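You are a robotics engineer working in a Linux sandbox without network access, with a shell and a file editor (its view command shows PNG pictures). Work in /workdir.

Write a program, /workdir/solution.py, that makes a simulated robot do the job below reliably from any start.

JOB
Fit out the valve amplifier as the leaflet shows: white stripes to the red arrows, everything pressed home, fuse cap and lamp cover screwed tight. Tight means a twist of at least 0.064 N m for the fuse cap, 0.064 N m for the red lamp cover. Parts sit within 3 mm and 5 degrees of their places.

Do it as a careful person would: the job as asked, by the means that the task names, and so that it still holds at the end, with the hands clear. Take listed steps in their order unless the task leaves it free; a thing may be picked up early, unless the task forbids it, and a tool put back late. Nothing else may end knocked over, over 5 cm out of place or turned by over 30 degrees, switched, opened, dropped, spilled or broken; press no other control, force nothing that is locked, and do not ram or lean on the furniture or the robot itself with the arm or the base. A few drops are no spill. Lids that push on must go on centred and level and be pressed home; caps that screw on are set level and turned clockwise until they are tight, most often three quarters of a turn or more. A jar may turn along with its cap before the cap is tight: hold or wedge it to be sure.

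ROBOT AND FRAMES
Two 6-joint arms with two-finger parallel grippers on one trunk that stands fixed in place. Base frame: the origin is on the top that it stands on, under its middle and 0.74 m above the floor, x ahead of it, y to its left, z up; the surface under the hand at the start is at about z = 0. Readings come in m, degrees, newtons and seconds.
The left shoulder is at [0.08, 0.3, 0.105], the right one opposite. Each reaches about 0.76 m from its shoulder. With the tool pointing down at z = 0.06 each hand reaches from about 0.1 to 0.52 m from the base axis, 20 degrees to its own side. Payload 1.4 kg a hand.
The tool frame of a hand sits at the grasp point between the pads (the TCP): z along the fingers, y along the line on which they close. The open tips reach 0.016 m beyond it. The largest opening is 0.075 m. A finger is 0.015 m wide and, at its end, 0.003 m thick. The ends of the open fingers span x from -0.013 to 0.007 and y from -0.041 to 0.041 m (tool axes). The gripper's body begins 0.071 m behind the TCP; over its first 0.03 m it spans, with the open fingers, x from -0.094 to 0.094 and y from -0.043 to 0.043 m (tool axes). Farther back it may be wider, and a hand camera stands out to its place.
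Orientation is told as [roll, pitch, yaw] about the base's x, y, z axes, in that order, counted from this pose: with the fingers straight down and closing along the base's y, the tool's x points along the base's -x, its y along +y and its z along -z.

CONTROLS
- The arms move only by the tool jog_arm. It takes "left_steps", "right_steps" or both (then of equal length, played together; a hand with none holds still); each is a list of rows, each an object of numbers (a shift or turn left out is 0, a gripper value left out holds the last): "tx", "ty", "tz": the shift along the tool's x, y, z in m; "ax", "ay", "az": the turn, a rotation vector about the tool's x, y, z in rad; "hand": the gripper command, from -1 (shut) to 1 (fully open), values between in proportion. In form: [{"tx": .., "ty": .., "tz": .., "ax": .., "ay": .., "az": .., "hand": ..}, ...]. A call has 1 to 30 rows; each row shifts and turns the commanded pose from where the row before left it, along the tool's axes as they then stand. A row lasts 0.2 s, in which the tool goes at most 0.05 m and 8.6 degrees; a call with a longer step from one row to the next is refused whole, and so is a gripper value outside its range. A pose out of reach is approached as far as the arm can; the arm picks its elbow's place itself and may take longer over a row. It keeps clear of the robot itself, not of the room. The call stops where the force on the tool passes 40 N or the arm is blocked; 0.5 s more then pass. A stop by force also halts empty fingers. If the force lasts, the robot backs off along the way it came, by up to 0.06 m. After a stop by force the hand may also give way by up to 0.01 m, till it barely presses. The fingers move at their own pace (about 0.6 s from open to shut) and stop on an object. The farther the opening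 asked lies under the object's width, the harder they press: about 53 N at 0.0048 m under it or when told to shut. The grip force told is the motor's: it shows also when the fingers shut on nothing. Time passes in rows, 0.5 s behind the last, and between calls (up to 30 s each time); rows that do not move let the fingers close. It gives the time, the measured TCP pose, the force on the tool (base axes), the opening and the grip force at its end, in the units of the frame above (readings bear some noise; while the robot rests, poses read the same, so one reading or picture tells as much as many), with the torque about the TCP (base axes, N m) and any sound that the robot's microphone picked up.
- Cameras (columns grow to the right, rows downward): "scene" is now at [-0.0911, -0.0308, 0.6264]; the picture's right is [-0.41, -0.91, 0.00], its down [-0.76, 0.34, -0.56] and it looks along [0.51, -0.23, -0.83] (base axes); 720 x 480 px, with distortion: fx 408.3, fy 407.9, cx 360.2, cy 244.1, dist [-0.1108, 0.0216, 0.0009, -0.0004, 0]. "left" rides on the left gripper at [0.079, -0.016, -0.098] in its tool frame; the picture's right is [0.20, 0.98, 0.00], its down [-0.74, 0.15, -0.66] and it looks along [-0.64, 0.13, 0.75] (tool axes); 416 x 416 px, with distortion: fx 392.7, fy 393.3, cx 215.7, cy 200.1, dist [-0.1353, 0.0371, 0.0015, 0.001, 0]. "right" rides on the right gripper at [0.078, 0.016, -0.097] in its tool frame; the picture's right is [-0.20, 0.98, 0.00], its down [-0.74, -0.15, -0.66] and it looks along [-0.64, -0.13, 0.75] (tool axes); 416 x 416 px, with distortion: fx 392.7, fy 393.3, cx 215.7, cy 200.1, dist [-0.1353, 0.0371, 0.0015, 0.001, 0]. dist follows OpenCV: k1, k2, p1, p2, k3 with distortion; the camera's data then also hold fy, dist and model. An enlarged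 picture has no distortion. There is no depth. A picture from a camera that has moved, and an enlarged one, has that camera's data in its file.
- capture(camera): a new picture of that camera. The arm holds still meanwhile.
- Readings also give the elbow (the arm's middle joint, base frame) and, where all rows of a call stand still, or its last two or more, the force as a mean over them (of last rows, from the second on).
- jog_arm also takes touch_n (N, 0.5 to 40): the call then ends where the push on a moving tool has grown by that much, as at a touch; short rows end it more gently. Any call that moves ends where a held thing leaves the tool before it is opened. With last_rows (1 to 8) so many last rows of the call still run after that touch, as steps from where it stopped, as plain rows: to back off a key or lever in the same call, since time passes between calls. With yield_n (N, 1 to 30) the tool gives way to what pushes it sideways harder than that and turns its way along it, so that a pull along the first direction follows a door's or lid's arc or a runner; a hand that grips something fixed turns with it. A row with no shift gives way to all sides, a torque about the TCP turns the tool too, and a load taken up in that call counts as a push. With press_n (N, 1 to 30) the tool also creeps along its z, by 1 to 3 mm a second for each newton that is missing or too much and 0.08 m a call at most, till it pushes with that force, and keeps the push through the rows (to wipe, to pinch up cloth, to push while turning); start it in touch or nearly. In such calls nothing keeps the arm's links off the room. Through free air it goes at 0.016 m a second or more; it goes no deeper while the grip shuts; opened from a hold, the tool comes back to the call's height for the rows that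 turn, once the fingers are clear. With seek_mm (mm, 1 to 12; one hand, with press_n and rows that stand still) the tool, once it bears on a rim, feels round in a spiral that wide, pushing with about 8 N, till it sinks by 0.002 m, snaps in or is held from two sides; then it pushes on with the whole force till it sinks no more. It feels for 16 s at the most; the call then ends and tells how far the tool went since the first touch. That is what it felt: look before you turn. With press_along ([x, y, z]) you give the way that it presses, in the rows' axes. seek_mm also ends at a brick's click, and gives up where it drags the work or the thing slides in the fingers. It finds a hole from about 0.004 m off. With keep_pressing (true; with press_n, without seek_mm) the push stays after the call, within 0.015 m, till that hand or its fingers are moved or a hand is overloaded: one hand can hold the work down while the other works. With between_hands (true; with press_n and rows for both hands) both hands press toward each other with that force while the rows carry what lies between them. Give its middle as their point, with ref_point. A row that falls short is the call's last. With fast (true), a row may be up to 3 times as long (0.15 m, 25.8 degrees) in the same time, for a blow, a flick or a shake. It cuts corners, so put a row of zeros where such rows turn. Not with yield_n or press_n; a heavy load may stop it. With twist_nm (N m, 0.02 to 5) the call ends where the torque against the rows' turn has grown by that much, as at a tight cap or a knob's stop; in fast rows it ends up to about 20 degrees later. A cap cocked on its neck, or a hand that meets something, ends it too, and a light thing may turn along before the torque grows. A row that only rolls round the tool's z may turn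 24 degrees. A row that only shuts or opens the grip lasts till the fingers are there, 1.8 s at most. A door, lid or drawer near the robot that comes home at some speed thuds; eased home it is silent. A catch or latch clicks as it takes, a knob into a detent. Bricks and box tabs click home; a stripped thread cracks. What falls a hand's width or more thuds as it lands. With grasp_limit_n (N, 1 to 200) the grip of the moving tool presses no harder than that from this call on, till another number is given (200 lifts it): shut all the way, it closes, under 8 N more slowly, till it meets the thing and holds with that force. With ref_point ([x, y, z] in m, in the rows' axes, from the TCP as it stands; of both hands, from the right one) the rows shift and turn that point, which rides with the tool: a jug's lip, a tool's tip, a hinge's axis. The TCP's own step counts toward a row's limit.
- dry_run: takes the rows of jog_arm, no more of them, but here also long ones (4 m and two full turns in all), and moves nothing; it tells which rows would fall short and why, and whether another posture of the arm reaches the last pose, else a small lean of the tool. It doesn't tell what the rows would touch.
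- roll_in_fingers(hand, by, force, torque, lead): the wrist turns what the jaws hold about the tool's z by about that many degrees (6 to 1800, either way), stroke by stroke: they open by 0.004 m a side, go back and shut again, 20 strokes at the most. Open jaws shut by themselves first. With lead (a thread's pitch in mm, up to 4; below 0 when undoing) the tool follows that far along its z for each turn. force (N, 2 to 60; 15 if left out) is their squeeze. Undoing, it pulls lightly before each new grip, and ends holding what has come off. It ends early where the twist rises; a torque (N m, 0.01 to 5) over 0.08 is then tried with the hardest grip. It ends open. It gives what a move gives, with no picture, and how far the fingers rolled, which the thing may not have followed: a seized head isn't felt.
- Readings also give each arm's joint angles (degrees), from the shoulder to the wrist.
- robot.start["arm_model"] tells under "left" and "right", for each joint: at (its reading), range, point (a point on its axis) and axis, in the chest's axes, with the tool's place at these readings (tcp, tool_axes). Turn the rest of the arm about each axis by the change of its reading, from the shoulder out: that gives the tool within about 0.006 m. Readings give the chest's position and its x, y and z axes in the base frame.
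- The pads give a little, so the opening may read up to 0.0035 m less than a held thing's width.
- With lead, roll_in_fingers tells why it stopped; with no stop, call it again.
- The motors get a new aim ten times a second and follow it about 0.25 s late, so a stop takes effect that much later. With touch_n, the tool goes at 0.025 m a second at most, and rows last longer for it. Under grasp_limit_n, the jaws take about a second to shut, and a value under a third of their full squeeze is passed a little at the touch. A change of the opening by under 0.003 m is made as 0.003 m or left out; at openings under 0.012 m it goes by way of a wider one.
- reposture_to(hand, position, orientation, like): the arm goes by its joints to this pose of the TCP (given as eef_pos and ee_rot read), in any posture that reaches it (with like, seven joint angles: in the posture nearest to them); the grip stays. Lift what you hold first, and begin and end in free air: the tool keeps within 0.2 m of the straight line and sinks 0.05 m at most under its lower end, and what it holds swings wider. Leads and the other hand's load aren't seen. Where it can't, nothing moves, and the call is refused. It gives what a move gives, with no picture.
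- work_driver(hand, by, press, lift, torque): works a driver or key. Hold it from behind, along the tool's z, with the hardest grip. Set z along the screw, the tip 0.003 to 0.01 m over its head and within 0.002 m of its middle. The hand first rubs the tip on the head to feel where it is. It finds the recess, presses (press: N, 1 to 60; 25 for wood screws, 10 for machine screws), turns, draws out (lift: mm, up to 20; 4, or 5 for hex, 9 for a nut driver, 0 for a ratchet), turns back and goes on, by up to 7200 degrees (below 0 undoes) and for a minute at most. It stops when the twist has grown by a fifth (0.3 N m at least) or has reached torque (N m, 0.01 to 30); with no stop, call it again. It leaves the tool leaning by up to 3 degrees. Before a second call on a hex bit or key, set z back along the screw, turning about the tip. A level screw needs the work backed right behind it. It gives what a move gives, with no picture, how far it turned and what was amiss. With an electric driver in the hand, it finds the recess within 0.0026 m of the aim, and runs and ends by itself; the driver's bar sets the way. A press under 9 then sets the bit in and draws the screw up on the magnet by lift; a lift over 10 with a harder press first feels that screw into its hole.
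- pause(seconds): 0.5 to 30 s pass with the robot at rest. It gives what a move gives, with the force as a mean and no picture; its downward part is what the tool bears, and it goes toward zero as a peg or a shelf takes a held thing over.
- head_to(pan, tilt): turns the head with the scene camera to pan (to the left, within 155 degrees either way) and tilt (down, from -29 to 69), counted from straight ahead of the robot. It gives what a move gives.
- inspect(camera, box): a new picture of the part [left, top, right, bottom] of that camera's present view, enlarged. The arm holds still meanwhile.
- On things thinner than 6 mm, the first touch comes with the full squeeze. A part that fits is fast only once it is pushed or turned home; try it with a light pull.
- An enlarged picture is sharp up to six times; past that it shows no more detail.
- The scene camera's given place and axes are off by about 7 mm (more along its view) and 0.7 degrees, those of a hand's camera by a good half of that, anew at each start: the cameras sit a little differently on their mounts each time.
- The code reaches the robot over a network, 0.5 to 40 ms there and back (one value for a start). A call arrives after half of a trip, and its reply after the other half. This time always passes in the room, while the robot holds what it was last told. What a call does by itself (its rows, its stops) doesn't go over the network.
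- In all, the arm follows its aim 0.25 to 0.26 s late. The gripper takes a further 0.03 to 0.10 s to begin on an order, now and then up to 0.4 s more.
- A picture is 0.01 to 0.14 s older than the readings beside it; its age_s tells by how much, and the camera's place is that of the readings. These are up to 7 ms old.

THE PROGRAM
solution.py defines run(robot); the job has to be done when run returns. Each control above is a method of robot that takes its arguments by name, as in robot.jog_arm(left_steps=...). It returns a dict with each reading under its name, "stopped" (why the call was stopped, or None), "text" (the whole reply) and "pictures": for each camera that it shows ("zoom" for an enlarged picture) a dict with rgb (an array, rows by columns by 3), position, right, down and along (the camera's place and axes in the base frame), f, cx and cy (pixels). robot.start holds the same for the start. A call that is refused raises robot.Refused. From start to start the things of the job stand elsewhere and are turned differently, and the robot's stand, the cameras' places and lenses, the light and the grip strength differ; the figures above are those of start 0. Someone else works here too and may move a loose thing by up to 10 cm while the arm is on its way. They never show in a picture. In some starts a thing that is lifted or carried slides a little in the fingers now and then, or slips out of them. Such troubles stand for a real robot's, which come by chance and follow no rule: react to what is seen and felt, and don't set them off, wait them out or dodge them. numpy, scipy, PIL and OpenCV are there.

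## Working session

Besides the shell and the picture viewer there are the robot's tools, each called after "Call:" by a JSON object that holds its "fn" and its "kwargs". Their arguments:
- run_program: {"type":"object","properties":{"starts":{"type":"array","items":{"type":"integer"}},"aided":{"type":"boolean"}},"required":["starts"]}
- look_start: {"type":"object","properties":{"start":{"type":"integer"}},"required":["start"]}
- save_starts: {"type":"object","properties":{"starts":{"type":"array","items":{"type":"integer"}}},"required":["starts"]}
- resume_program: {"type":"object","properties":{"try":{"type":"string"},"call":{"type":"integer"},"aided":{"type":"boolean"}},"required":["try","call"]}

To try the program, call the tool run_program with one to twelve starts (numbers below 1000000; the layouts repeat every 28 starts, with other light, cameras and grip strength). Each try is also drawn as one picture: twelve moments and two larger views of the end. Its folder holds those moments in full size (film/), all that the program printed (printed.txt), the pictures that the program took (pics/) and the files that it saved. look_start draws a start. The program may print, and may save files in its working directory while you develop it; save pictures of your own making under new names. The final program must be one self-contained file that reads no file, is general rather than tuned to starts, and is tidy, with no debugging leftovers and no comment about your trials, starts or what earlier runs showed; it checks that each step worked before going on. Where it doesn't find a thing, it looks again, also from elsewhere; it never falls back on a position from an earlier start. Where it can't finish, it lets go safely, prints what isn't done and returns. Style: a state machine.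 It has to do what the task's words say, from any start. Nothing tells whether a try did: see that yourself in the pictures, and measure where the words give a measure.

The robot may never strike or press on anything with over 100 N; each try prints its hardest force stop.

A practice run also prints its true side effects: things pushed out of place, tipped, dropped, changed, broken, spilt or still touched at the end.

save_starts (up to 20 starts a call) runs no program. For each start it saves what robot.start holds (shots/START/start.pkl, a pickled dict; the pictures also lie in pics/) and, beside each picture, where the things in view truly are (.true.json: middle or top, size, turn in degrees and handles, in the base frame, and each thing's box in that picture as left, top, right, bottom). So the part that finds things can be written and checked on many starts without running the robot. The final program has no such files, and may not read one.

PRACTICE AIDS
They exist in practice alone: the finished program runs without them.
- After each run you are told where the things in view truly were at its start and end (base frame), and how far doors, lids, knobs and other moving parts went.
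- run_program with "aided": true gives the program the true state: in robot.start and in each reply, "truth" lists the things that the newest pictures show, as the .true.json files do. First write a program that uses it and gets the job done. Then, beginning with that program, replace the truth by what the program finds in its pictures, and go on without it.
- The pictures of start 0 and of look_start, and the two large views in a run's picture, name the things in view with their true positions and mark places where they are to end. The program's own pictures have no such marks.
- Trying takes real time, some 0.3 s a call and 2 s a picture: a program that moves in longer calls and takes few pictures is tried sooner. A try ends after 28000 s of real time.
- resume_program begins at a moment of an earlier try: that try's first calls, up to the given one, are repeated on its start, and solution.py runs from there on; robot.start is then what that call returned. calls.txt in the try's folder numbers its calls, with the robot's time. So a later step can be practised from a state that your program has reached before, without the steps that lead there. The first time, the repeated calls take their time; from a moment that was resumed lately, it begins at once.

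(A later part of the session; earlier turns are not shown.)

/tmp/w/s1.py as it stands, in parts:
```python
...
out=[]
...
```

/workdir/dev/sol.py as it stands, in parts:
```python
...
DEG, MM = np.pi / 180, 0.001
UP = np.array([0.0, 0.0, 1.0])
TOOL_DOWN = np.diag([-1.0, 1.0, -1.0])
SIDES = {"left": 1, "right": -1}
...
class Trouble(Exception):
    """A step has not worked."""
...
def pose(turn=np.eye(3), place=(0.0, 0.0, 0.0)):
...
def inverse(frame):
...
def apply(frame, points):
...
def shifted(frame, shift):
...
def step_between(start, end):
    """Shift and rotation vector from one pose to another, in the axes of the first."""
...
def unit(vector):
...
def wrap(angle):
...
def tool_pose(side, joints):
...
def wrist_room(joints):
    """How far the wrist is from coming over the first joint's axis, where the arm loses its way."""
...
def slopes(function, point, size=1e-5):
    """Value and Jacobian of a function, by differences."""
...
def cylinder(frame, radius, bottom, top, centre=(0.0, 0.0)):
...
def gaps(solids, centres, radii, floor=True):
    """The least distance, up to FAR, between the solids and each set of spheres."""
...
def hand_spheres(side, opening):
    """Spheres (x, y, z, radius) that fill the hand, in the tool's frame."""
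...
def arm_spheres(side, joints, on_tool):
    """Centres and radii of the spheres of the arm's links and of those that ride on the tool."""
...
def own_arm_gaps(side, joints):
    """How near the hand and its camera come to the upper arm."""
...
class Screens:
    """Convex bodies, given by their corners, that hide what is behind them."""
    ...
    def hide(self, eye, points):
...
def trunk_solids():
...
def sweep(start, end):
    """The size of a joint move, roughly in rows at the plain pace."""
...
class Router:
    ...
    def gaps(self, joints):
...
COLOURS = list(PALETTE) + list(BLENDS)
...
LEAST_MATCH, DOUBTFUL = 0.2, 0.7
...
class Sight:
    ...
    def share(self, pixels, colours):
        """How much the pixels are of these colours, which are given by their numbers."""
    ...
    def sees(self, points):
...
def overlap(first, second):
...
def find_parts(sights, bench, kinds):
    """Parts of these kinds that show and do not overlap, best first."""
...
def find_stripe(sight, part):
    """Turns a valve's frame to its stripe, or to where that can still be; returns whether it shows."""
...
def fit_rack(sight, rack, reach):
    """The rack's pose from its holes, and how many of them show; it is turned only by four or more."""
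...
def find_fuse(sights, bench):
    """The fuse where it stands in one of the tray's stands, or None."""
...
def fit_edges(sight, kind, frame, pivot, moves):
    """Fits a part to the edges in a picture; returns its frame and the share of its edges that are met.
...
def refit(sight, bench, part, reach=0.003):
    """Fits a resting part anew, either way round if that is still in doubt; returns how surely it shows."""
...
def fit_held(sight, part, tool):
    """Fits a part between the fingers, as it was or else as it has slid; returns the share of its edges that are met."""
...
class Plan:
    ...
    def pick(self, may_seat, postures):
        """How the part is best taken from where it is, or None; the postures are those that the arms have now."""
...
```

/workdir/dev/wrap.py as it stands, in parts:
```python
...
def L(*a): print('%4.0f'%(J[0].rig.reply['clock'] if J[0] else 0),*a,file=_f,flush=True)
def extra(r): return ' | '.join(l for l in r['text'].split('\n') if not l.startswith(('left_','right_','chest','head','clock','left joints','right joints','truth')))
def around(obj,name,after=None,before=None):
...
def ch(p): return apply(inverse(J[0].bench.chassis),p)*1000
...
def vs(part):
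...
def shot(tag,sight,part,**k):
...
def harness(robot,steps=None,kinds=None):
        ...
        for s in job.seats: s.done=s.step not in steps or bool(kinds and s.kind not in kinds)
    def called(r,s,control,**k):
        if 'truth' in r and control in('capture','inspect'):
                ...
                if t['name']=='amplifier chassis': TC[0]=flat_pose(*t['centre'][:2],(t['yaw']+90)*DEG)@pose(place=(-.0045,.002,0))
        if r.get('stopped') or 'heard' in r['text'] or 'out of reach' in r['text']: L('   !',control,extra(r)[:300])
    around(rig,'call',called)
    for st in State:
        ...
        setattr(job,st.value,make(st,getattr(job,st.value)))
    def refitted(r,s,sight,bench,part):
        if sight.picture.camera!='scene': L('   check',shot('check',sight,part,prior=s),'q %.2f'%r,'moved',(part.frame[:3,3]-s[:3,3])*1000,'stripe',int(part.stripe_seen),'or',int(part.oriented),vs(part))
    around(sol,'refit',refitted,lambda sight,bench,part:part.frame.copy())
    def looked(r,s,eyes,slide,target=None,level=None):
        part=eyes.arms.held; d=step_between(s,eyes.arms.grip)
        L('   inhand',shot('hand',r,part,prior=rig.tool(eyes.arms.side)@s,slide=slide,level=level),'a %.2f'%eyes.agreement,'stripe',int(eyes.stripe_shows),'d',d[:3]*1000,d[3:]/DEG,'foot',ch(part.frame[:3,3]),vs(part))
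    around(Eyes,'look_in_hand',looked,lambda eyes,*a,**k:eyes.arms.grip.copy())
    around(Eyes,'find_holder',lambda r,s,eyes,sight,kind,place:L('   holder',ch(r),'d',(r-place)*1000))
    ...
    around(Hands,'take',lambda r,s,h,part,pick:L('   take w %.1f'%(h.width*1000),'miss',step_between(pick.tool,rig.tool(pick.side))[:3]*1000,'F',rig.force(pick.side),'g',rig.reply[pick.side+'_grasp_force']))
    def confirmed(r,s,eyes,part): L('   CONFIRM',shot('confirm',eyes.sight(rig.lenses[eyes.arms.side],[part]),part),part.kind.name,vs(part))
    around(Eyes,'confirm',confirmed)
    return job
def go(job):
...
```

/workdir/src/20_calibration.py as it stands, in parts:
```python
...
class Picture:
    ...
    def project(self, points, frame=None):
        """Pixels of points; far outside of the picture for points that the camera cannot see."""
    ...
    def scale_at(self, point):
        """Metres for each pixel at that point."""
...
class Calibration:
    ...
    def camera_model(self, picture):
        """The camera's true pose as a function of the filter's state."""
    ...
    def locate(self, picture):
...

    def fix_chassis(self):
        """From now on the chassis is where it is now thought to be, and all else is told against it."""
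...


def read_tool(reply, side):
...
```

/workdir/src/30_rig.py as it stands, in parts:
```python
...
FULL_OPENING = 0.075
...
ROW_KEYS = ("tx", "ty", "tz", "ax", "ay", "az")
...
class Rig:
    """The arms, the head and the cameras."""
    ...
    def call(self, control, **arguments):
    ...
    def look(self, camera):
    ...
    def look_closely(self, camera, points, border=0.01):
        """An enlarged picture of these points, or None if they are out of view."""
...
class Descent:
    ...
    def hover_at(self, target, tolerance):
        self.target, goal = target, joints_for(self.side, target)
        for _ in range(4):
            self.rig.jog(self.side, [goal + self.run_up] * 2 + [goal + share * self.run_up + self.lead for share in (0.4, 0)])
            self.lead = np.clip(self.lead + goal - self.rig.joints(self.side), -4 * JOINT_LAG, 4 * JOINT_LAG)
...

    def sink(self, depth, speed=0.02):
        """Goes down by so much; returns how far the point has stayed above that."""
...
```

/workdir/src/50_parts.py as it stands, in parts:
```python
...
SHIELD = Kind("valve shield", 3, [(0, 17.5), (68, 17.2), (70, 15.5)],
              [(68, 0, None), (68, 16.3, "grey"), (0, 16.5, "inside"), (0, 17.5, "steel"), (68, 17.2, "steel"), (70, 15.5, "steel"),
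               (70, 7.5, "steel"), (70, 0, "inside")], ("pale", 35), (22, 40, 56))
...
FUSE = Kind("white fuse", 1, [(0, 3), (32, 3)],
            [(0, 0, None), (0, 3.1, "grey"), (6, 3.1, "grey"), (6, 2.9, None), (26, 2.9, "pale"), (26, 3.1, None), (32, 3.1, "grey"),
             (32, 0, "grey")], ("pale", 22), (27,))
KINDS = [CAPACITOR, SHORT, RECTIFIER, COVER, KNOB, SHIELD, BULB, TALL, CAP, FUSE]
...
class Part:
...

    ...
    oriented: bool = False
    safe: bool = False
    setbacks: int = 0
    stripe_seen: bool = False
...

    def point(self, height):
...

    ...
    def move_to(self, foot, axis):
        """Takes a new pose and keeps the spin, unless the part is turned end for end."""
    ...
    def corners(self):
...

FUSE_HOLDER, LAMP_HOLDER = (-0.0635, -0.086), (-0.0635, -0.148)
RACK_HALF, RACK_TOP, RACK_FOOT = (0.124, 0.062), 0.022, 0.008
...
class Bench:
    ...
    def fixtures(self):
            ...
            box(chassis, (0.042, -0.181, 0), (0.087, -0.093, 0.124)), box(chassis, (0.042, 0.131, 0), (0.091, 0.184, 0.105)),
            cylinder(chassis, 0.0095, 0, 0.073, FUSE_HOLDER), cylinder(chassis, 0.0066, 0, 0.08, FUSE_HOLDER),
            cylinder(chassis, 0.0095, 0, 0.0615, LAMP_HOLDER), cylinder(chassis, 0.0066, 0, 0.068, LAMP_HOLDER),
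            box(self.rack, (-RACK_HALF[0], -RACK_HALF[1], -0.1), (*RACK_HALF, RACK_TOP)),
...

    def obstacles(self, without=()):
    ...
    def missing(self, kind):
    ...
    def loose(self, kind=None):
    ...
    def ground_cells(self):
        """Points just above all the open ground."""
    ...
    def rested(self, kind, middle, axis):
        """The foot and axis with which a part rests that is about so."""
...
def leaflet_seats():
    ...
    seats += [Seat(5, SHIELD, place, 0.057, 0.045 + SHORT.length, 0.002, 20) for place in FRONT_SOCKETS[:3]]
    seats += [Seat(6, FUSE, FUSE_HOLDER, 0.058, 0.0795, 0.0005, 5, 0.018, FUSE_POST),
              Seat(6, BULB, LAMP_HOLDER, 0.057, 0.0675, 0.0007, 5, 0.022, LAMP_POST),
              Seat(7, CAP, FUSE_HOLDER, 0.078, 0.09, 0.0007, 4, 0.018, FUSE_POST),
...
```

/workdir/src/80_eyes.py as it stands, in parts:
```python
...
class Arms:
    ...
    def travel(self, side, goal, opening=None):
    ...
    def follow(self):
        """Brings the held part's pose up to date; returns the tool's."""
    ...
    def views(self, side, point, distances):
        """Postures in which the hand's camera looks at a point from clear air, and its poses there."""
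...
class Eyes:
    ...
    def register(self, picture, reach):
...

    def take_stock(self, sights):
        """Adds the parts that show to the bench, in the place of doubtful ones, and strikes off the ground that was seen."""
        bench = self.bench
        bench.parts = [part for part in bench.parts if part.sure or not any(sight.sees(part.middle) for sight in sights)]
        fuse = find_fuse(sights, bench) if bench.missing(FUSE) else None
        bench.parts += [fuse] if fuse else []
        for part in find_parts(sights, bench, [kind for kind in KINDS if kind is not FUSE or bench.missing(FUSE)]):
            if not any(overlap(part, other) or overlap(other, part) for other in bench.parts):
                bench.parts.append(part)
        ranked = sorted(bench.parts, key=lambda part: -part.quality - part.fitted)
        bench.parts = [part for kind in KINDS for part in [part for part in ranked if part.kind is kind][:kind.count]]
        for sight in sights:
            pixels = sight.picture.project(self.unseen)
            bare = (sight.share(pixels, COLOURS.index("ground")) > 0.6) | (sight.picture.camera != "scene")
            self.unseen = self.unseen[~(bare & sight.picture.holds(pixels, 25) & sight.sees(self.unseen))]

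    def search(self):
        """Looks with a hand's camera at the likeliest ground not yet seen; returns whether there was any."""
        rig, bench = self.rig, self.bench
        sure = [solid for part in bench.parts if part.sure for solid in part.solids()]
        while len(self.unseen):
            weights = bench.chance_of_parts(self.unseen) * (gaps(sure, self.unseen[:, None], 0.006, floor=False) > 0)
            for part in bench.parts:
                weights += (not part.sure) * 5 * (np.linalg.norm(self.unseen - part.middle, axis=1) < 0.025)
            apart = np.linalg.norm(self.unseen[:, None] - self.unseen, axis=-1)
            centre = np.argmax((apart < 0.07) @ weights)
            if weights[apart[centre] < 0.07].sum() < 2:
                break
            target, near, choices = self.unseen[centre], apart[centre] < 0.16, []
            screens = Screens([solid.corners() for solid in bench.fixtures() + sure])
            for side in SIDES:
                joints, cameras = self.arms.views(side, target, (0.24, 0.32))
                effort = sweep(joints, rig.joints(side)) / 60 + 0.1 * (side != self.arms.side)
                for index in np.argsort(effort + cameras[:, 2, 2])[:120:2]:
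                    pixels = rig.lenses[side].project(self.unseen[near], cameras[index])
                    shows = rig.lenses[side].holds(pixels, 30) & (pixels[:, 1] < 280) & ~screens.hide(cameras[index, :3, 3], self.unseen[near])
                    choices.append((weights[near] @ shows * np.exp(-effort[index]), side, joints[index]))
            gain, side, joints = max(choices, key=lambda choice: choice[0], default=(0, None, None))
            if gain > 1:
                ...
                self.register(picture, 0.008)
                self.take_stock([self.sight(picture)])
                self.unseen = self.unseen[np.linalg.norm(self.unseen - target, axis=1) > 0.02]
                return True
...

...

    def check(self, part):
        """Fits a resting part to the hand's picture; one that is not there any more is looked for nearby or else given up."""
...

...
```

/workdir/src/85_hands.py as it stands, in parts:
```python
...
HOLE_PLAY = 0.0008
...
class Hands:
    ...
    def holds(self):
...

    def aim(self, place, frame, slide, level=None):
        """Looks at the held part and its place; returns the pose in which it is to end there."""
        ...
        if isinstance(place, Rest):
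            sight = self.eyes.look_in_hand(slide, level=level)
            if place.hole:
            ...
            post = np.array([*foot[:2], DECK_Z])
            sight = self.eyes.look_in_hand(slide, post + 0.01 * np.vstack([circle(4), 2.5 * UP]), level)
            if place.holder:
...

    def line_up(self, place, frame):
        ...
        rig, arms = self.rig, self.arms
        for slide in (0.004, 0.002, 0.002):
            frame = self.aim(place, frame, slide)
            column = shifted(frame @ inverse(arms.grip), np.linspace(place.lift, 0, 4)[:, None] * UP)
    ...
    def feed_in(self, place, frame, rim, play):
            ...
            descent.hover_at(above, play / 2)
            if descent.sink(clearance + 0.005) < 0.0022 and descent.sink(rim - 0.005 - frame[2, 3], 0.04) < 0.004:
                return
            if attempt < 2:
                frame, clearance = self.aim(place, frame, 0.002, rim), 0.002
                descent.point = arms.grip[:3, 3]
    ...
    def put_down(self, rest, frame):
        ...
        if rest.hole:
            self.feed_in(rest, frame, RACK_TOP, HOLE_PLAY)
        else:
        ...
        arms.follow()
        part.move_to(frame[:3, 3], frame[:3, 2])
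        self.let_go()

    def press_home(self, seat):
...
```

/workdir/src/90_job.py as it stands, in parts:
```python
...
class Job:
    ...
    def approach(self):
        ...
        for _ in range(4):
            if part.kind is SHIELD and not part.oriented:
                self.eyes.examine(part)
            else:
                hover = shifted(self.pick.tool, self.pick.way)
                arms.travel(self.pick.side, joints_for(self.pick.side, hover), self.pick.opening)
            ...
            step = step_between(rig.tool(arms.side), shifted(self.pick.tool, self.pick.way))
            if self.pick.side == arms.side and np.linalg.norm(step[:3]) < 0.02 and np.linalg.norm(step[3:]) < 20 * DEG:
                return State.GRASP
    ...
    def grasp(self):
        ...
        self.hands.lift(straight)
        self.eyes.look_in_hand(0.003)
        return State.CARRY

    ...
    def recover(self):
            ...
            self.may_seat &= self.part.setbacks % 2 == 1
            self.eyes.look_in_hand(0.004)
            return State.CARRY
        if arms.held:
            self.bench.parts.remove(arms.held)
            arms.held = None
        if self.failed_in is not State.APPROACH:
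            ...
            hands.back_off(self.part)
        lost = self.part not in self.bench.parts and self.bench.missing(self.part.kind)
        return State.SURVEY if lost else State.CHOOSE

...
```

```bash
cd /workdir; python3 - <<'EOF'
s=open('src/20_calibration.py').read()
s=s.replace('''    def fix_chassis(self):''','''    def take_in_level(self, picture, point, level):
        """Refines the calibration from a point that is known to lie at a level; returns the change of the camera's pose."""
        camera, before = self.camera_model(picture), inverse(picture.frame)
        height, measure = slopes(lambda state: apply(camera(state) @ before, point)[2], self.state)
        gain = self.covariance @ measure / (measure @ self.covariance @ measure + 0.0015 ** 2)
        self.state = self.state + gain * np.clip(level - height, -0.005, 0.005)
        self.covariance = self.covariance - np.outer(gain, measure @ self.covariance)
        self.locate(picture)
        return picture.frame @ before

    def fix_chassis(self):''')
open('src/20_calibration.py','w').write(s)

s=open('src/50_parts.py').read()
s=s.replace("    safe: bool = False\n","    examined: bool = False\n    safe: bool = False\n")
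s=s.replace("FUSE_HOLDER, LAMP_HOLDER = (-0.0635, -0.086), (-0.0635, -0.148)","FUSE_HOLDER, LAMP_HOLDER = (-0.0637, -0.086), (-0.0637, -0.148)")
s=s.replace("cylinder(chassis, 0.0095, 0, 0.073, FUSE_HOLDER), cylinder(chassis, 0.0066, 0, 0.08, FUSE_HOLDER)","cylinder(chassis, 0.0095, 0, 0.075, FUSE_HOLDER), cylinder(chassis, 0.0066, 0, 0.081, FUSE_HOLDER)")
s=s.replace("cylinder(chassis, 0.0095, 0, 0.0615, LAMP_HOLDER), cylinder(chassis, 0.0066, 0, 0.068, LAMP_HOLDER)","cylinder(chassis, 0.0095, 0, 0.0625, LAMP_HOLDER), cylinder(chassis, 0.0066, 0, 0.069, LAMP_HOLDER)")
s=s.replace("FUSE_HOLDER, 0.058, 0.0795,","FUSE_HOLDER, 0.058, 0.081,").replace("LAMP_HOLDER, 0.057, 0.0675,","LAMP_HOLDER, 0.057, 0.069,")
open('src/50_parts.py','w').write(s)

s=open('src/80_eyes.py').read()
a=s.index('    def take_stock('); b=s.index('    def search(')
s=s[:a]+'''    def take_stock(self, sights):
        """Adds the missing parts that show to the bench, in the place of doubtful ones, and strikes off the ground that was seen."""
        bench = self.bench
        bench.parts = [part for part in bench.parts if part.sure or not any(sight.sees(part.middle) for sight in sights)]
        fuse = find_fuse(sights, bench) if bench.missing(FUSE) else None
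        bench.parts += [fuse] if fuse else []
        for part in find_parts(sights, bench, [kind for kind in KINDS if bench.missing(kind)]):
            if not any(overlap(part, other) or overlap(other, part) for other in bench.parts):
                bench.parts.append(part)
        ranked = sorted(bench.parts, key=lambda part: -part.quality - part.fitted)
        bench.parts = [part for kind in KINDS for part in [part for part in ranked if part.kind is kind][:kind.count]]
        for sight in sights:
            pixels = sight.picture.project(self.unseen)
            bare = (sight.share(pixels, COLOURS.index("ground")) > 0.6) | (sight.picture.camera != "scene")
            self.unseen = self.unseen[~(bare & sight.picture.holds(pixels, 25) & sight.sees(self.unseen))]

    def review(self, picture, chosen=None):
        """Measures the loose parts that a hand's picture shows whole, gives up those that are gone, and takes in new ones."""
        sight = self.sight(picture)
        for part in self.bench.loose():
            sight.screens = self.screens(picture.camera, [part])
            whole = sight.sees(part.corners() + 0.002 * UP).mean() > 0.8 and picture.scale_at(part.middle) < 0.0009
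            if part is chosen or whole and not part.examined and not part.in_rack:
                met = refit(sight, self.bench, part)
                part.quality = met if part is chosen else max(met, part.quality)
                if met < DOUBTFUL * part.kind.least:
                    self.give_up(part)
        sight.screens = self.screens(picture.camera)
        self.take_stock([sight])

    def give_up(self, part):
        """Strikes a part off the bench and marks the ground round it to be searched."""
        self.bench.parts.remove(part)
        cells = self.bench.ground_cells()
        far = np.linalg.norm(self.unseen - part.middle, axis=1) >= 0.13
        self.unseen = np.vstack([self.unseen[far], cells[np.linalg.norm(cells - part.middle, axis=1) < 0.13]])

'''+s[b:]
s=s.replace("""                self.take_stock([self.sight(picture)])
                self.unseen = self.unseen[np""","""                self.review(picture)
                self.unseen = self.unseen[np""")
a=s.index('    def check(self, part):')
s=s[:a]+'''    def look_with_hand(self):
        picture = self.rig.look(self.arms.side)
        self.register(picture, 0.008)
        return picture

    def examine(self, part):
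        """Measures a part from a clear view of its side, and of its end if that tells which way round it is."""
        rig, choices = self.rig, []
        screens, slant = Screens([solid.corners() for solid in self.bench.obstacles([part])]), 0.6 if part.kind is SHIELD else 0.0
        for side in SIDES:
            joints, cameras = self.arms.views(side, part.middle, (0.2, 0.26))
            facing = unit(cameras[:, :3, 3] - part.middle) @ part.frame[:3, 2]
            costs = sweep(joints, rig.joints(side)) / 15 + (side != self.arms.side) + 4 * np.maximum(abs(abs(facing) - slant), 0.3 - slant / 3)
            for index in np.argsort(costs)[:60]:
                choices.append((costs[index] + 10 * screens.hide(cameras[index, :3, 3], part.corners() + 0.002 * UP).mean(), side, joints[index]))
        if not choices:
            raise Trouble(f"there is no good view of the {part.kind.name}")
        _, side, joints = sorted(choices, key=lambda choice: choice[0])[min(7 * part.setbacks, len(choices) - 1)]
        self.arms.travel(side, joints, FULL_OPENING)
        self.review(self.look_with_hand(), part)
        if part not in self.bench.parts:
            raise Trouble(f"no {part.kind.name} shows where it was expected")
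        part.examined = True

    def check(self, part):
        """Measures a part once more from just short of the hold on it."""
        bench, picture = self.bench, self.look_with_hand()
        sight = self.sight(picture, [part])
        if part.in_rack:
            bench.rack = fit_rack(sight, bench.rack, 0.008)[0]
        met = refit(sight, bench, part, 0.002)
        if met < DOUBTFUL * part.kind.least:
            part.examined = False
            raise Trouble(f"the {part.kind.name} does not show from above the hold")
        foot, axis = bench.rested(part.kind, part.middle, part.frame[:3, 2])
        if met > part.kind.least:
            part.frame = self.rig.calibration.take_in_level(picture, part.middle, foot[2] + axis[2] * part.kind.length / 2) @ part.frame

    def look_in_hand(self, target=None, level=None):
        """Measures how the part sits between the fingers, with its foot on the level if that is known.

        Returns the sight, which also takes in the target.
        """
        arms, rig, part = self.arms, self.rig, self.arms.held
        arms.follow()
        picture = self.look_with_hand()
        tool = arms.follow()
        if part.kind.length < 0.05:
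            picture = rig.look_closely(arms.side, np.vstack([part.corners()] + ([] if target is None else [target])), 0.008) or picture
        sight = self.sight(picture, [part])
        fit_held(sight, part, tool)
        if level is not None:
            ray = part.frame[:3, 3] - sight.eye
            part.frame = shifted(part.frame, ray * np.clip((level - part.frame[2, 3]) / ray[2], -0.015, 0.015))
        if part.kind.stripe:
            find_stripe(sight, part)
        arms.grip = inverse(tool) @ part.frame
        sight.screens = self.screens(arms.side, fixtures=[])
        return sight

    def find_holder(self, sight, kind, place):
        """Where the foot of a holder on the deck shows."""
        frame, met = fit_edges(sight, kind, pose(place=place), place, 0.0012 * np.eye(6)[:2])
        return frame[:3, 3] if met > DOUBTFUL * kind.least else place

    def confirm(self, part):
        """Makes sure that a part has stayed in its seat."""
        sight = self.sight(self.look_with_hand(), [part])
        moves = np.diag([0.0008, 0.0008, 0.002, 2 * DEG, 2 * DEG, 0])
        frame, met = fit_edges(sight, part.kind, part.frame, part.frame[:3, 3], moves)
        return frame, met
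'''
open('src/80_eyes.py','w').write(s)

s=open('src/85_hands.py').read()
s=s.replace("def aim(self, place, frame, slide, level=None):","def aim(self, place, frame, level=None):")
s=s.replace("self.eyes.look_in_hand(slide, level=level)","self.eyes.look_in_hand(level=level)")
s=s.replace("self.eyes.look_in_hand(slide, post +","self.eyes.look_in_hand(post +")
s=s.replace("""        for slide in (0.004, 0.002, 0.002):
            frame = self.aim(place, frame, slide)""","""        for _ in range(3):
            frame = self.aim(place, frame)""")
s=s.replace("""            if descent.sink(clearance + 0.005) < 0.0022 and descent.sink(rim - 0.005 - frame[2, 3], 0.04) < 0.004:
                return
""","""            if descent.feel_down(rim, frame[2, 3]) < rim - min(0.4 * (rim - frame[2, 3]), 0.006):
                return
""")
s=s.replace("self.aim(place, frame, 0.002, rim), 0.002","self.aim(place, frame, rim), 0.003")
s=s.replace("self.feed_in(rest, frame, RACK_TOP, HOLE_PLAY)","self.feed_in(rest, frame, RACK_TOP - 0.002, HOLE_PLAY)")
s=s.replace("""        part.move_to(frame[:3, 3], frame[:3, 2])
        self.let_go()""","""        part.move_to(frame[:3, 3], frame[:3, 2])
        part.examined = part.stands
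        self.let_go()""")
open('src/85_hands.py','w').write(s)

s=open('src/30_rig.py').read()
s+='''
    def feel_down(self, rim, level):
        """Lowers the point in short steps past a rim, till it is held up or at the level; returns how high it then is."""
        for stop in np.unique(np.maximum(rim - np.array([0.004, 0.009, 0.02, 0.045, 0.07]), level - 0.001))[::-1]:
            if self.sink(apply(self.target, self.point)[2] - stop, 0.02 if stop > rim - 0.01 else 0.05) > 0.0028:
                break
        return apply(self.rig.tool(self.side), self.point)[2]
'''
open('src/30_rig.py','w').write(s)

s=open('src/90_job.py').read()
s=s.replace("""            if part.kind is SHIELD and not part.oriented:
                self.eyes.examine(part)
            else:
""","""            hovers = part.examined and (part.oriented or part.kind is not SHIELD)
            if not hovers:
                self.eyes.examine(part)
                part.setbacks += part.kind is SHIELD and not part.oriented
            else:
""")
s=s.replace("for _ in range(4):\n            hovers","for _ in range(6):\n            hovers")
s=s.replace("if self.pick.side == arms.side and np.linalg","if hovers and self.pick.side == arms.side and np.linalg")
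s=s.replace("        self.eyes.look_in_hand(0.003)\n","        self.eyes.look_in_hand()\n").replace("self.eyes.look_in_hand(0.004)","self.eyes.look_in_hand()")
s=s.replace("""            self.bench.parts.remove(arms.held)
""","""            self.eyes.give_up(arms.held)
""")
s=s.replace("""        lost = self.part not in self.bench.parts and self.bench.missing(self.part.kind)
        return State.SURVEY if lost else State.CHOOSE""","""        self.part.examined = False
        return State.SEARCH""")
open('src/90_job.py','w').write(s)

s=open('dev/wrap.py').read()
s=s.replace("""    def refitted(r,s,sight,bench,part):
        if sight.picture.camera!='scene': L(""","""    def refitted(r,s,sight,bench,part,*a):
        if sight.picture.camera!='scene' and job.plan and part is job.part: L(""")
s=s.replace("lambda sight,bench,part:part.frame.copy())","lambda sight,bench,part,*a:part.frame.copy())")
a=s.index("    def looked("); b=s.index("    around(Eyes,'look_in_hand'")
s=s[:a]+"""    Q={}
    around(sol,'fit_held',lambda r,s,*a:Q.update(held=r)); around(sol,'find_stripe',lambda r,s,*a:Q.update(stripe=r))
    around(Eyes,'register',lambda r,s,*a:Q.update(reg=r))
    around(Eyes,'give_up',lambda r,s,e,part:L('   GIVE UP',part.kind.name,ch(part.middle)))
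    around(rig.calibration,'take_in_level',lambda r,s,p,point,level:L('   level %.1f'%((point[2]-level)*1000),'->',(apply(r,point)-point)*1000))
    def looked(r,s,eyes,target=None,level=None):
        part=eyes.arms.held; d=step_between(s,eyes.arms.grip)
        L('   inhand',shot('hand',r,part,prior=rig.tool(eyes.arms.side)@s,level=level),'q %.2f'%Q['held'],'reg',Q['reg'],'stripe',int(Q.get('stripe',0)),'d',d[:3]*1000,d[3:]/DEG,'foot',ch(part.frame[:3,3]),vs(part))
"""+s[b:]
s=s.replace("part.kind.name,vs(part))\n    around(Eyes,'confirm'","part.kind.name,'q %.2f'%r[1],'d',(r[0][:3,3]-part.frame[:3,3])*1000,'tilt %.1f'%(np.arccos(r[0][2,2])/DEG),vs(part))\n    around(Eyes,'confirm'")
s=s.replace("    def called(r,s,control,**k):","    def jogged(side,joints,*a,**k): Q['jog']=np.reshape(joints,(-1,6))\n    around(rig,'jog',before=jogged)\n    def called(r,s,control,**k):")
s=s.replace("L('   !',control,extra(r)[:300])","L('   !',control,extra(r)[:300])\n        if 'out of reach' in r['text'] and control=='jog_arm': L('     rows',np.round(Q['jog'][::3]/DEG).astype(int).tolist())")
open('dev/wrap.py','w').write(s)
EOF
cat > dev/w_sub.py <<'EOF'
import sys; sys.path.insert(0,'/workdir/dev')
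from wrap import *
def probe(robot):
    rig=Rig(robot); rng=np.random.default_rng(1); out=[]; side='right'
    rig.call('jog_arm',right_steps=[{'tz':-.04}]*3)
    T=tool_pose(side,np.array([0,10,90,70,90,0])*DEG); rig.call('reposture_to',hand=side,position=list(T[:3,3]),orientation=list(Rotation.from_matrix(T[:3,:3]@TOOL_DOWN).as_euler('xyz',degrees=True)))
    now=read_tool(rig.reply,side); t0=time.time()
    while len(out)<900 and time.time()-t0<500:
        q=rng.uniform([-110,-50,70,20,30,-115],[110,50,172,87,150,115])*DEG; c,r=arm_spheres(side,q,hand_spheres(side,.075)); T=tool_pose(side,q)
        g=min(own_arm_gaps(side,q)[0]-.02,gaps(trunk_solids(),c,r,False)[0])
        if not(0<g<.055) or gaps([],c,r)[0]<0 or wrist_room(q)<0 or T[2,2]>-.4: continue
        q0=np.r_[np.clip(q[0],-1.2,.9),np.array([10,90,70])*DEG,q[4:]]
        P=np.array([now]+[tool_pose(side,q0*(1-f)+q*f) for f in (0,.4,.7,.9,1)])
        try: txt=robot.dry_run(right_steps=[dict(zip(ROW_KEYS,map(float,s))) for s in step_between(P[:-1],P[1:])])['text']
        except robot.Refused as e: txt='REF '+str(e)
        out.append((q,txt))
    pickle.dump(out,open('probe.pkl','wb'))
def run(robot):
    sol.MOST_SETBACKS=8; n=int(os.getcwd().split('start')[-1])
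    if n==1: return probe(robot)
    go(harness(robot,steps={0:(2,),2:(2,3),8:(6,7),24:(8,6)}[n]))
EOF
./build.sh dev/w_sub.py; cat build.sh; cd /tmp/w; sed -i 's/^    for s,p,F,cq in cands.*/    print(i,"%.1f"%(t1-t0),[(k.name,k.count-sum(p.kind is k and p.sure for p in kept)) for k in KINDS if k is not FUSE and sum(p.kind is k and p.sure for p in kept)!=k.count],"FALSE",[(p.kind.name,round(p.quality,2),p.middle*1000) for p in kept if min([np.linalg.norm(t["c"]-p.middle) for t in T if t["name"]==p.kind.name],default=9)>.015],flush=True); continue\n&/' s1.py; export OMP_NUM_THREADS=1 OPENBLAS_NUM_THREADS=1; python3 s1.py e1.pkl $(seq 0 2 27) > o1 2>&1 & python3 s1.py e2.pkl $(seq 1 2 27) > o2 2>&1; wait; cat o1 o2
```

```text
#!/bin/bash
# build.sh            -> pure solution.py ;  build.sh dev/xxx.py -> dev wrapper as solution.py
cd /workdir; cat src/*.py > dev/sol.py
if [ -n "$1" ]; then cp $1 solution.py; else cp dev/sol.py solution.py; fi
0 11.8 [('blue capacitor', 1), ('short valve', 2), ('red lamp cover', 1), ('cream knob', 1), ('valve shield', 2)] FALSE [('blue capacitor', 0.6, array([518.9,  -0.5,  17.2])), ('fuse cap', 0.43, array([465. , -87.8,   7.3]))]
Traceback (most recent call last):
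  File "/tmp/w/s1.py", line 13, in <module>
    sol.explain=spy; kept=find_parts(S,B,[k for k in KINDS if k is not FUSE]); sol.explain=ex; t1=time.time()
                          ~~~~~~~~~~^^^^^^^^^^^^^^^^^^^^^^^^^^^^^^^^^^^^^^^^^
  File "/workdir/dev/sol.py", line 1529, in find_parts
    found += [part] * (part.quality > DOUBTFUL * kind.least)
             ~~~~~~~^~~~~~~~~~~~~~~~~~~~~~~~~~~~~~~~~~~~~~~~
TypeError: can't multiply sequence by non-int of type 'numpy.bool'
1 11.5 [('blue capacitor', 1), ('short valve', 1), ('red lamp cover', 1), ('cream knob', 3), ('valve shield', 1), ('pilot bulb', 1), ('fuse cap', 1)] FALSE []
Traceback (most recent call last):
  File "/tmp/w/s1.py", line 13, in <module>
    sol.explain=spy; kept=find_parts(S,B,[k for k in KINDS if k is not FUSE]); sol.explain=ex; t1=time.time()
                          ~~~~~~~~~~^^^^^^^^^^^^^^^^^^^^^^^^^^^^^^^^^^^^^^^^^
  File "/workdir/dev/sol.py", line 1529, in find_parts
    found += [part] * (part.quality > DOUBTFUL * kind.least)
             ~~~~~~~^~~~~~~~~~~~~~~~~~~~~~~~~~~~~~~~~~~~~~~~
TypeError: can't multiply sequence by non-int of type 'numpy.bool'
```

```bash
cd /workdir; python3 - <<'EOF'
s=open('src/60_vision.py').read()
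s=s.replace("""                    found += [part] * (part.quality > DOUBTFUL * kind.least)
""","""                    if part.quality > DOUBTFUL * kind.least:
                        found.append(part)
""")
open('src/60_vision.py','w').write(s)
EOF
./build.sh dev/w_sub.py;cd /tmp/w; export OMP_NUM_THREADS=1 OPENBLAS_NUM_THREADS=1; python3 s1.py e1.pkl $(seq 0 2 27) > o1 2>&1 & python3 s1.py e2.pkl $(seq 1 2 27) > o2 2>&1; wait; cat o1 o2 | sed 's/blue capacitor/cap./g;s/ valve//g;s/red lamp //g;s/cream //g;s/array//g;s/np.float64//g' | tr -d "'"
```

```text
0 13.4 [(cap., 1), (short, 2), (cover, 1), (knob, 1), (valve shield, 2)] FALSE [(cap., 0.6, ([518.9,  -0.5,  17.2])), (fuse cap, 0.43, ([465. , -87.8,   7.3]))]
2 10.1 [(cap., np.int64(1)), (cover, 1), (valve shield, 1)] FALSE []
4 6.5 [(cap., 1), (knob, 1), (pilot bulb, 1), (fuse cap, 1)] FALSE [(short, 0.43, ([502.2,  14.1,  13.8]))]
6 6.0 [(cover, 1), (valve shield, 1), (fuse cap, 1)] FALSE []
8 10.8 [(cover, 1)] FALSE []
10 8.7 [(cap., 1), (knob, 2), (valve shield, 1), (tall, 1)] FALSE []
12 8.6 [(short, 1), (knob, 2), (tall, 1)] FALSE []
14 6.4 [(valve shield, np.int64(1))] FALSE [(knob, 0.81, ([ 463.7, -456.7,    8.5]))]
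16 6.4 [(short, 2), (cover, 1), (knob, 1), (valve shield, 2), (pilot bulb, 1)] FALSE [(cap., 0.47, ([527.3, -28. ,  16.9]))]
18 6.1 [(cover, 1), (knob, 2), (valve shield, 1), (pilot bulb, 1), (tall, 2), (fuse cap, 1)] FALSE [(knob, 0.57, ([ 442.4, -576.4,   17.2]))]
20 9.4 [(knob, 2), (fuse cap, 1)] FALSE []
22 5.5 [(cover, 1), (knob, 2), (valve shield, np.int64(1))] FALSE []
24 8.0 [] FALSE []
26 7.4 [(cover, 1), (knob, 1)] FALSE []
1 12.1 [(cap., 1), (short, 1), (cover, 1), (knob, 3), (valve shield, 1), (pilot bulb, 1), (fuse cap, 1)] FALSE []
3 5.8 [(cap., 1), (knob, np.int64(1)), (pilot bulb, 1), (tall, 1), (fuse cap, 1)] FALSE []
5 7.1 [(valve shield, 1), (fuse cap, 1)] FALSE []
7 7.2 [(rectifier, 1), (knob, 2), (valve shield, 2), (pilot bulb, 1), (fuse cap, 1)] FALSE [(tall, 0.41, ([401.6,  58. ,  57.7]))]
9 9.2 [(knob, 1), (valve shield, 1)] FALSE []
11 8.0 [(valve shield, 1), (pilot bulb, 1)] FALSE [(fuse cap, 0.44, ([ 385.9, -620. ,    8.3]))]
13 6.9 [(knob, 1), (valve shield, 1), (tall, 1)] FALSE []
15 8.3 [] FALSE [(knob, 0.78, ([ 545.3, -584.9,    8.1]))]
17 6.3 [(cap., 1), (valve shield, 1)] FALSE []
19 6.5 [(tall, 1)] FALSE []
21 8.4 [(cover, 1), (knob, 1), (valve shield, 1)] FALSE [(pilot bulb, (0.47), ([ 378.7, -396.2,   12.4]))]
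23 9.9 [(cap., 1)] FALSE []
25 7.9 [(cover, 1), (tall, 1)] FALSE []
27 6.5 [(short, 1), (cover, 1), (knob, 3), (valve shield, 1)] FALSE []
```

Call:
{"fn": "run_program", "kwargs": {"starts": [0,1,8,24], "aided": true}}

```text
start 0: the program ran to its end; ended at 744 s after 632 calls; force stops 0; side effects: none; picture: runs/020_start0/film.png
truly, at the start (base frame, m): white fuse middle [0.283, -0.529, 0.024], turned -86.0 degrees; pilot bulb middle [0.181, -0.356, 0.013], turned -17.0 degrees; tall valve middle [0.213, -0.066, 0.015], turned 26.0 degrees; tall valve middle [0.15, 0.044, 0.015], turned -47.0 degrees; rectifier valve middle [0.391, 0.041, 0.063], turned -90.0 degrees; blue capacitor middle [0.541, 0.01, 0.017], turned -58.0 degrees; blue capacitor middle [0.465, -0.098, 0.016], turned -145.0 degrees; short valve middle [0.126, -0.209, 0.014], turned -171.0 degrees; short valve middle [0.487, -0.154, 0.014], turned -94.0 degrees; short valve middle [0.475, -0.213, 0.014], turned 36.0 degrees; valve shield middle [0.474, -0.571, 0.025], turned -74.0 degrees; valve shield middle [0.344, -0.703, 0.018], turned -149.0 degrees; valve shield middle [0.166, -0.663, 0.018], turned 175.0 degrees; fuse cap middle [0.609, -0.657, 0.009], turned 76.0 degrees; cream knob middle [0.433, -0.689, 0.009], turned 165.0 degrees; cream knob middle [0.19, -0.559, 0.009], turned -74.0 degrees
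truly, at the end (base frame, m): pilot bulb middle [0.181, -0.356, 0.013], turned -17.0 degrees; tall valve middle [0.403, -0.182, 0.095], turned -91.0 degrees; tall valve middle [0.403, -0.244, 0.095], turned -91.0 degrees; rectifier valve middle [0.403, -0.31, 0.1], turned -90.0 degrees; blue capacitor middle [0.541, 0.01, 0.017], turned -58.0 degrees; blue capacitor middle [0.465, -0.098, 0.016], turned -145.0 degrees; short valve middle [0.126, -0.209, 0.014], turned -171.0 degrees; short valve middle [0.487, -0.154, 0.014], turned -94.0 degrees; short valve middle [0.475, -0.213, 0.014], turned 36.0 degrees
set_down: the tall valve does not go in
set_down: the tall valve does not go in
set_down: the tall valve does not go in
approach: no tall valve shows where it was expected

start 1: the program ran to its end; ended at 12 s after 902 calls; force stops 0; side effects: none; picture: runs/020_start1/film.png
truly, at the start (base frame, m): white fuse middle [0.268, -0.538, 0.024], turned -90.0 degrees; tall valve middle [0.533, 0.03, 0.015], turned -57.0 degrees; tall valve middle [0.157, 0.087, 0.015], turned -118.0 degrees; rectifier valve middle [0.512, -0.041, 0.018], turned -169.0 degrees; blue capacitor middle [0.347, 0.122, 0.017], turned 86.0 degrees; blue capacitor middle [0.483, -0.178, 0.017], turned -32.0 degrees; short valve middle [0.171, -0.176, 0.014], turned 6.0 degrees; short valve middle [0.122, -0.045, 0.014], turned 176.0 degrees; short valve middle [0.055, -0.114, 0.014], turned -87.0 degrees; valve shield middle [0.58, -0.596, 0.017], turned -179.0 degrees; valve shield middle [0.419, -0.601, 0.026], turned -160.0 degrees; valve shield middle [0.484, -0.266, 0.018], turned 77.0 degrees; fuse cap middle [0.606, -0.634, 0.009], turned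 49.0 degrees; red lamp cover middle [0.325, -0.543, 0.016], turned 108.0 degrees; cream knob middle [0.144, -0.321, 0.009], turned 171.0 degrees; cream knob middle [0.329, -0.702, 0.009], turned 132.0 degrees
truly, at the end (base frame, m): tall valve middle [0.533, 0.03, 0.015], turned -57.0 degrees; tall valve middle [0.157, 0.087, 0.015], turned -118.0 degrees; rectifier valve middle [0.512, -0.041, 0.018], turned -169.0 degrees; blue capacitor middle [0.347, 0.122, 0.017], turned 86.0 degrees; blue capacitor middle [0.483, -0.178, 0.017], turned -32.0 degrees; short valve middle [0.171, -0.176, 0.014], turned 6.0 degrees; short valve middle [0.122, -0.045, 0.014], turned 176.0 degrees; short valve middle [0.055, -0.114, 0.014], turned -87.0 degrees; valve shield middle [0.58, -0.596, 0.017], turned -179.0 degrees; valve shield middle [0.484, -0.266, 0.018], turned 77.0 degrees; cream knob middle [0.129, -0.518, 0.009], turned 10.0 degrees; amplifier chassis middle [0.345, -0.28, 0.062], turned -90.0 degrees; red t-shirt middle [0.44, 0.229, 0.028], its own corners (two of the hem, then the upper outer ends) [[0.377, 0.247, 0.002], [0.406, 0.16, 0.002], [0.436, 0.133, 0.001], [0.396, 0.311, 0.001]], the middle of its top edge [0.539, 0.208, 0.002], 20% lying open; amplifier leaflet middle [0.619, -0.28, 0.133], turned -90.0 degrees; valve rack middle [0.36, 0.01, 0.011], turned -90.0 degrees; amplifier parts board middle [0.36, -0.578, 0.01], turned -90.0 degrees

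start 8: the program ran to its end; ended at 77 s after 78 calls; force stops 0; side effects: amp fuse is still touched; picture: runs/020_start8/film.png
truly, at the start (base frame, m): white fuse middle [0.268, -0.238, 0.024], turned -90.0 degrees; pilot bulb middle [0.083, -0.062, 0.013], turned -139.0 degrees; tall valve middle [0.125, 0.168, 0.015], turned 83.0 degrees; tall valve middle [0.149, 0.279, 0.015], turned -173.0 degrees; rectifier valve middle [0.632, 0.317, 0.017], turned -150.0 degrees; blue capacitor middle [0.53, 0.303, 0.017], turned 2.0 degrees; short valve middle [0.135, 0.072, 0.014], turned -31.0 degrees; short valve middle [0.207, 0.035, 0.014], turned -65.0 degrees; short valve middle [0.335, 0.295, 0.046], turned -91.0 degrees; valve shield middle [0.469, -0.326, 0.025], turned -47.0 degrees; valve shield middle [0.316, -0.245, 0.026], turned -144.0 degrees; valve shield middle [0.614, -0.277, 0.018], turned 136.0 degrees; fuse cap middle [0.125, -0.181, 0.009], turned -10.0 degrees; red lamp cover middle [0.285, -0.383, 0.009], turned -55.0 degrees; cream knob middle [0.152, -0.282, 0.009], turned 39.0 degrees; cream knob middle [0.185, -0.129, 0.009], turned -129.0 degrees
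truly, at the end (base frame, m): white fuse middle [0.268, -0.237, 0.047], turned -90.0 degrees; tall valve middle [0.125, 0.168, 0.015], turned 83.0 degrees; tall valve middle [0.149, 0.279, 0.015], turned -173.0 degrees; rectifier valve middle [0.632, 0.317, 0.017], turned -150.0 degrees; blue capacitor middle [0.53, 0.303, 0.017], turned 2.0 degrees; blue capacitor middle [0.153, 0.378, 0.017], turned -101.0 degrees; short valve middle [0.135, 0.072, 0.014], turned -31.0 degrees; short valve middle [0.207, 0.035, 0.014], turned -65.0 degrees; short valve middle [0.335, 0.295, 0.046], turned -91.0 degrees; valve shield middle [0.469, -0.326, 0.025], turned -47.0 degrees; valve shield middle [0.316, -0.245, 0.026], turned -144.0 degrees; valve shield middle [0.614, -0.277, 0.018], turned 136.0 degrees; amplifier parts board middle [0.36, -0.278, 0.01], turned -90.0 degrees; amplifier chassis middle [0.345, 0.02, 0.062], turned -90.0 degrees; amplifier leaflet middle [0.584, 0.027, 0.133], turned -96.0 degrees
carry: there is no place for the white fuse as it is held
carry: there is no place for the white fuse as it is held
carry: there is no place for the white fuse as it is held
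carry: there is no place for the white fuse as it is held
carry: there is no place for the white fuse as it is held
carry: there is no place for the white fuse as it is held
carry: there is no place for the white fuse as it is held
carry: there is no place for the white fuse as it is held
finish: there is no place for the white fuse as it is held
Not done: step 6, a white fuse.
Not done: step 6, a pilot bulb.
Not done: step 7, a fuse cap.
Not done: step 7, a red lamp cover.

start 24: the program ran to its end; ended at 72 s after 79 calls; force stops 0; side effects: amp fuse is still touched; picture: runs/020_start24/film.png
truly, at the start (base frame, m): white fuse middle [0.249, -0.321, 0.024], turned -92.0 degrees; pilot bulb middle [0.346, -0.48, 0.013], turned -33.0 degrees; tall valve middle [0.126, 0.186, 0.015], turned 1.0 degrees; tall valve middle [0.14, -0.002, 0.015], turned -122.0 degrees; rectifier valve middle [0.394, 0.227, 0.063], turned -88.0 degrees; blue capacitor middle [0.561, 0.179, 0.017], turned -154.0 degrees; blue capacitor middle [0.332, 0.308, 0.017], turned 108.0 degrees; short valve middle [0.183, 0.262, 0.014], turned 158.0 degrees; short valve middle [0.27, 0.223, 0.046], turned -88.0 degrees; short valve middle [0.191, -0.132, 0.014], turned 125.0 degrees; valve shield middle [0.103, -0.156, 0.018], turned 6.0 degrees; valve shield middle [0.451, -0.38, 0.026], turned -140.0 degrees; valve shield middle [0.454, -0.512, 0.018], turned -14.0 degrees; red lamp cover middle [0.393, -0.531, 0.009], turned 129.0 degrees; cream knob middle [0.284, -0.362, 0.017], turned 168.0 degrees; cream knob middle [0.392, -0.331, 0.017], turned -7.0 degrees
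truly, at the end (base frame, m): white fuse middle [0.249, -0.321, 0.047], turned -92.0 degrees; tall valve middle [0.126, 0.186, 0.015], turned 1.0 degrees; tall valve middle [0.14, -0.002, 0.015], turned -122.0 degrees; rectifier valve middle [0.394, 0.227, 0.063], turned -88.0 degrees; blue capacitor middle [0.561, 0.179, 0.017], turned -154.0 degrees; blue capacitor middle [0.332, 0.308, 0.017], turned 108.0 degrees; short valve middle [0.183, 0.262, 0.014], turned 158.0 degrees; short valve middle [0.27, 0.223, 0.046], turned -88.0 degrees; short valve middle [0.191, -0.132, 0.014], turned 125.0 degrees; cream knob middle [0.284, -0.362, 0.017], turned 168.0 degrees; cream knob middle [0.392, -0.331, 0.017], turned -7.0 degrees; cream knob middle [0.482, -0.076, 0.009], turned -9.0 degrees; amplifier parts board middle [0.34, -0.363, 0.01], turned -92.0 degrees; amplifier chassis middle [0.345, -0.08, 0.062], turned -90.0 degrees; amplifier leaflet middle [0.619, -0.085, 0.133], turned -88.0 degrees
carry: there is no place for the white fuse as it is held
carry: there is no place for the white fuse as it is held
carry: there is no place for the white fuse as it is held
carry: there is no place for the white fuse as it is held
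carry: there is no place for the white fuse as it is held
carry: there is no place for the white fuse as it is held
carry: there is no place for the white fuse as it is held
carry: there is no place for the white fuse as it is held
finish: there is no place for the white fuse as it is held
Not done: step 6, a white fuse.
Not done: step 6, a pilot bulb.
Not done: step 8, a cream knob.
Not done: step 8, a cream knob.
Not done: step 8, a cream knob.
Not done: step 8, a cream knob.
```

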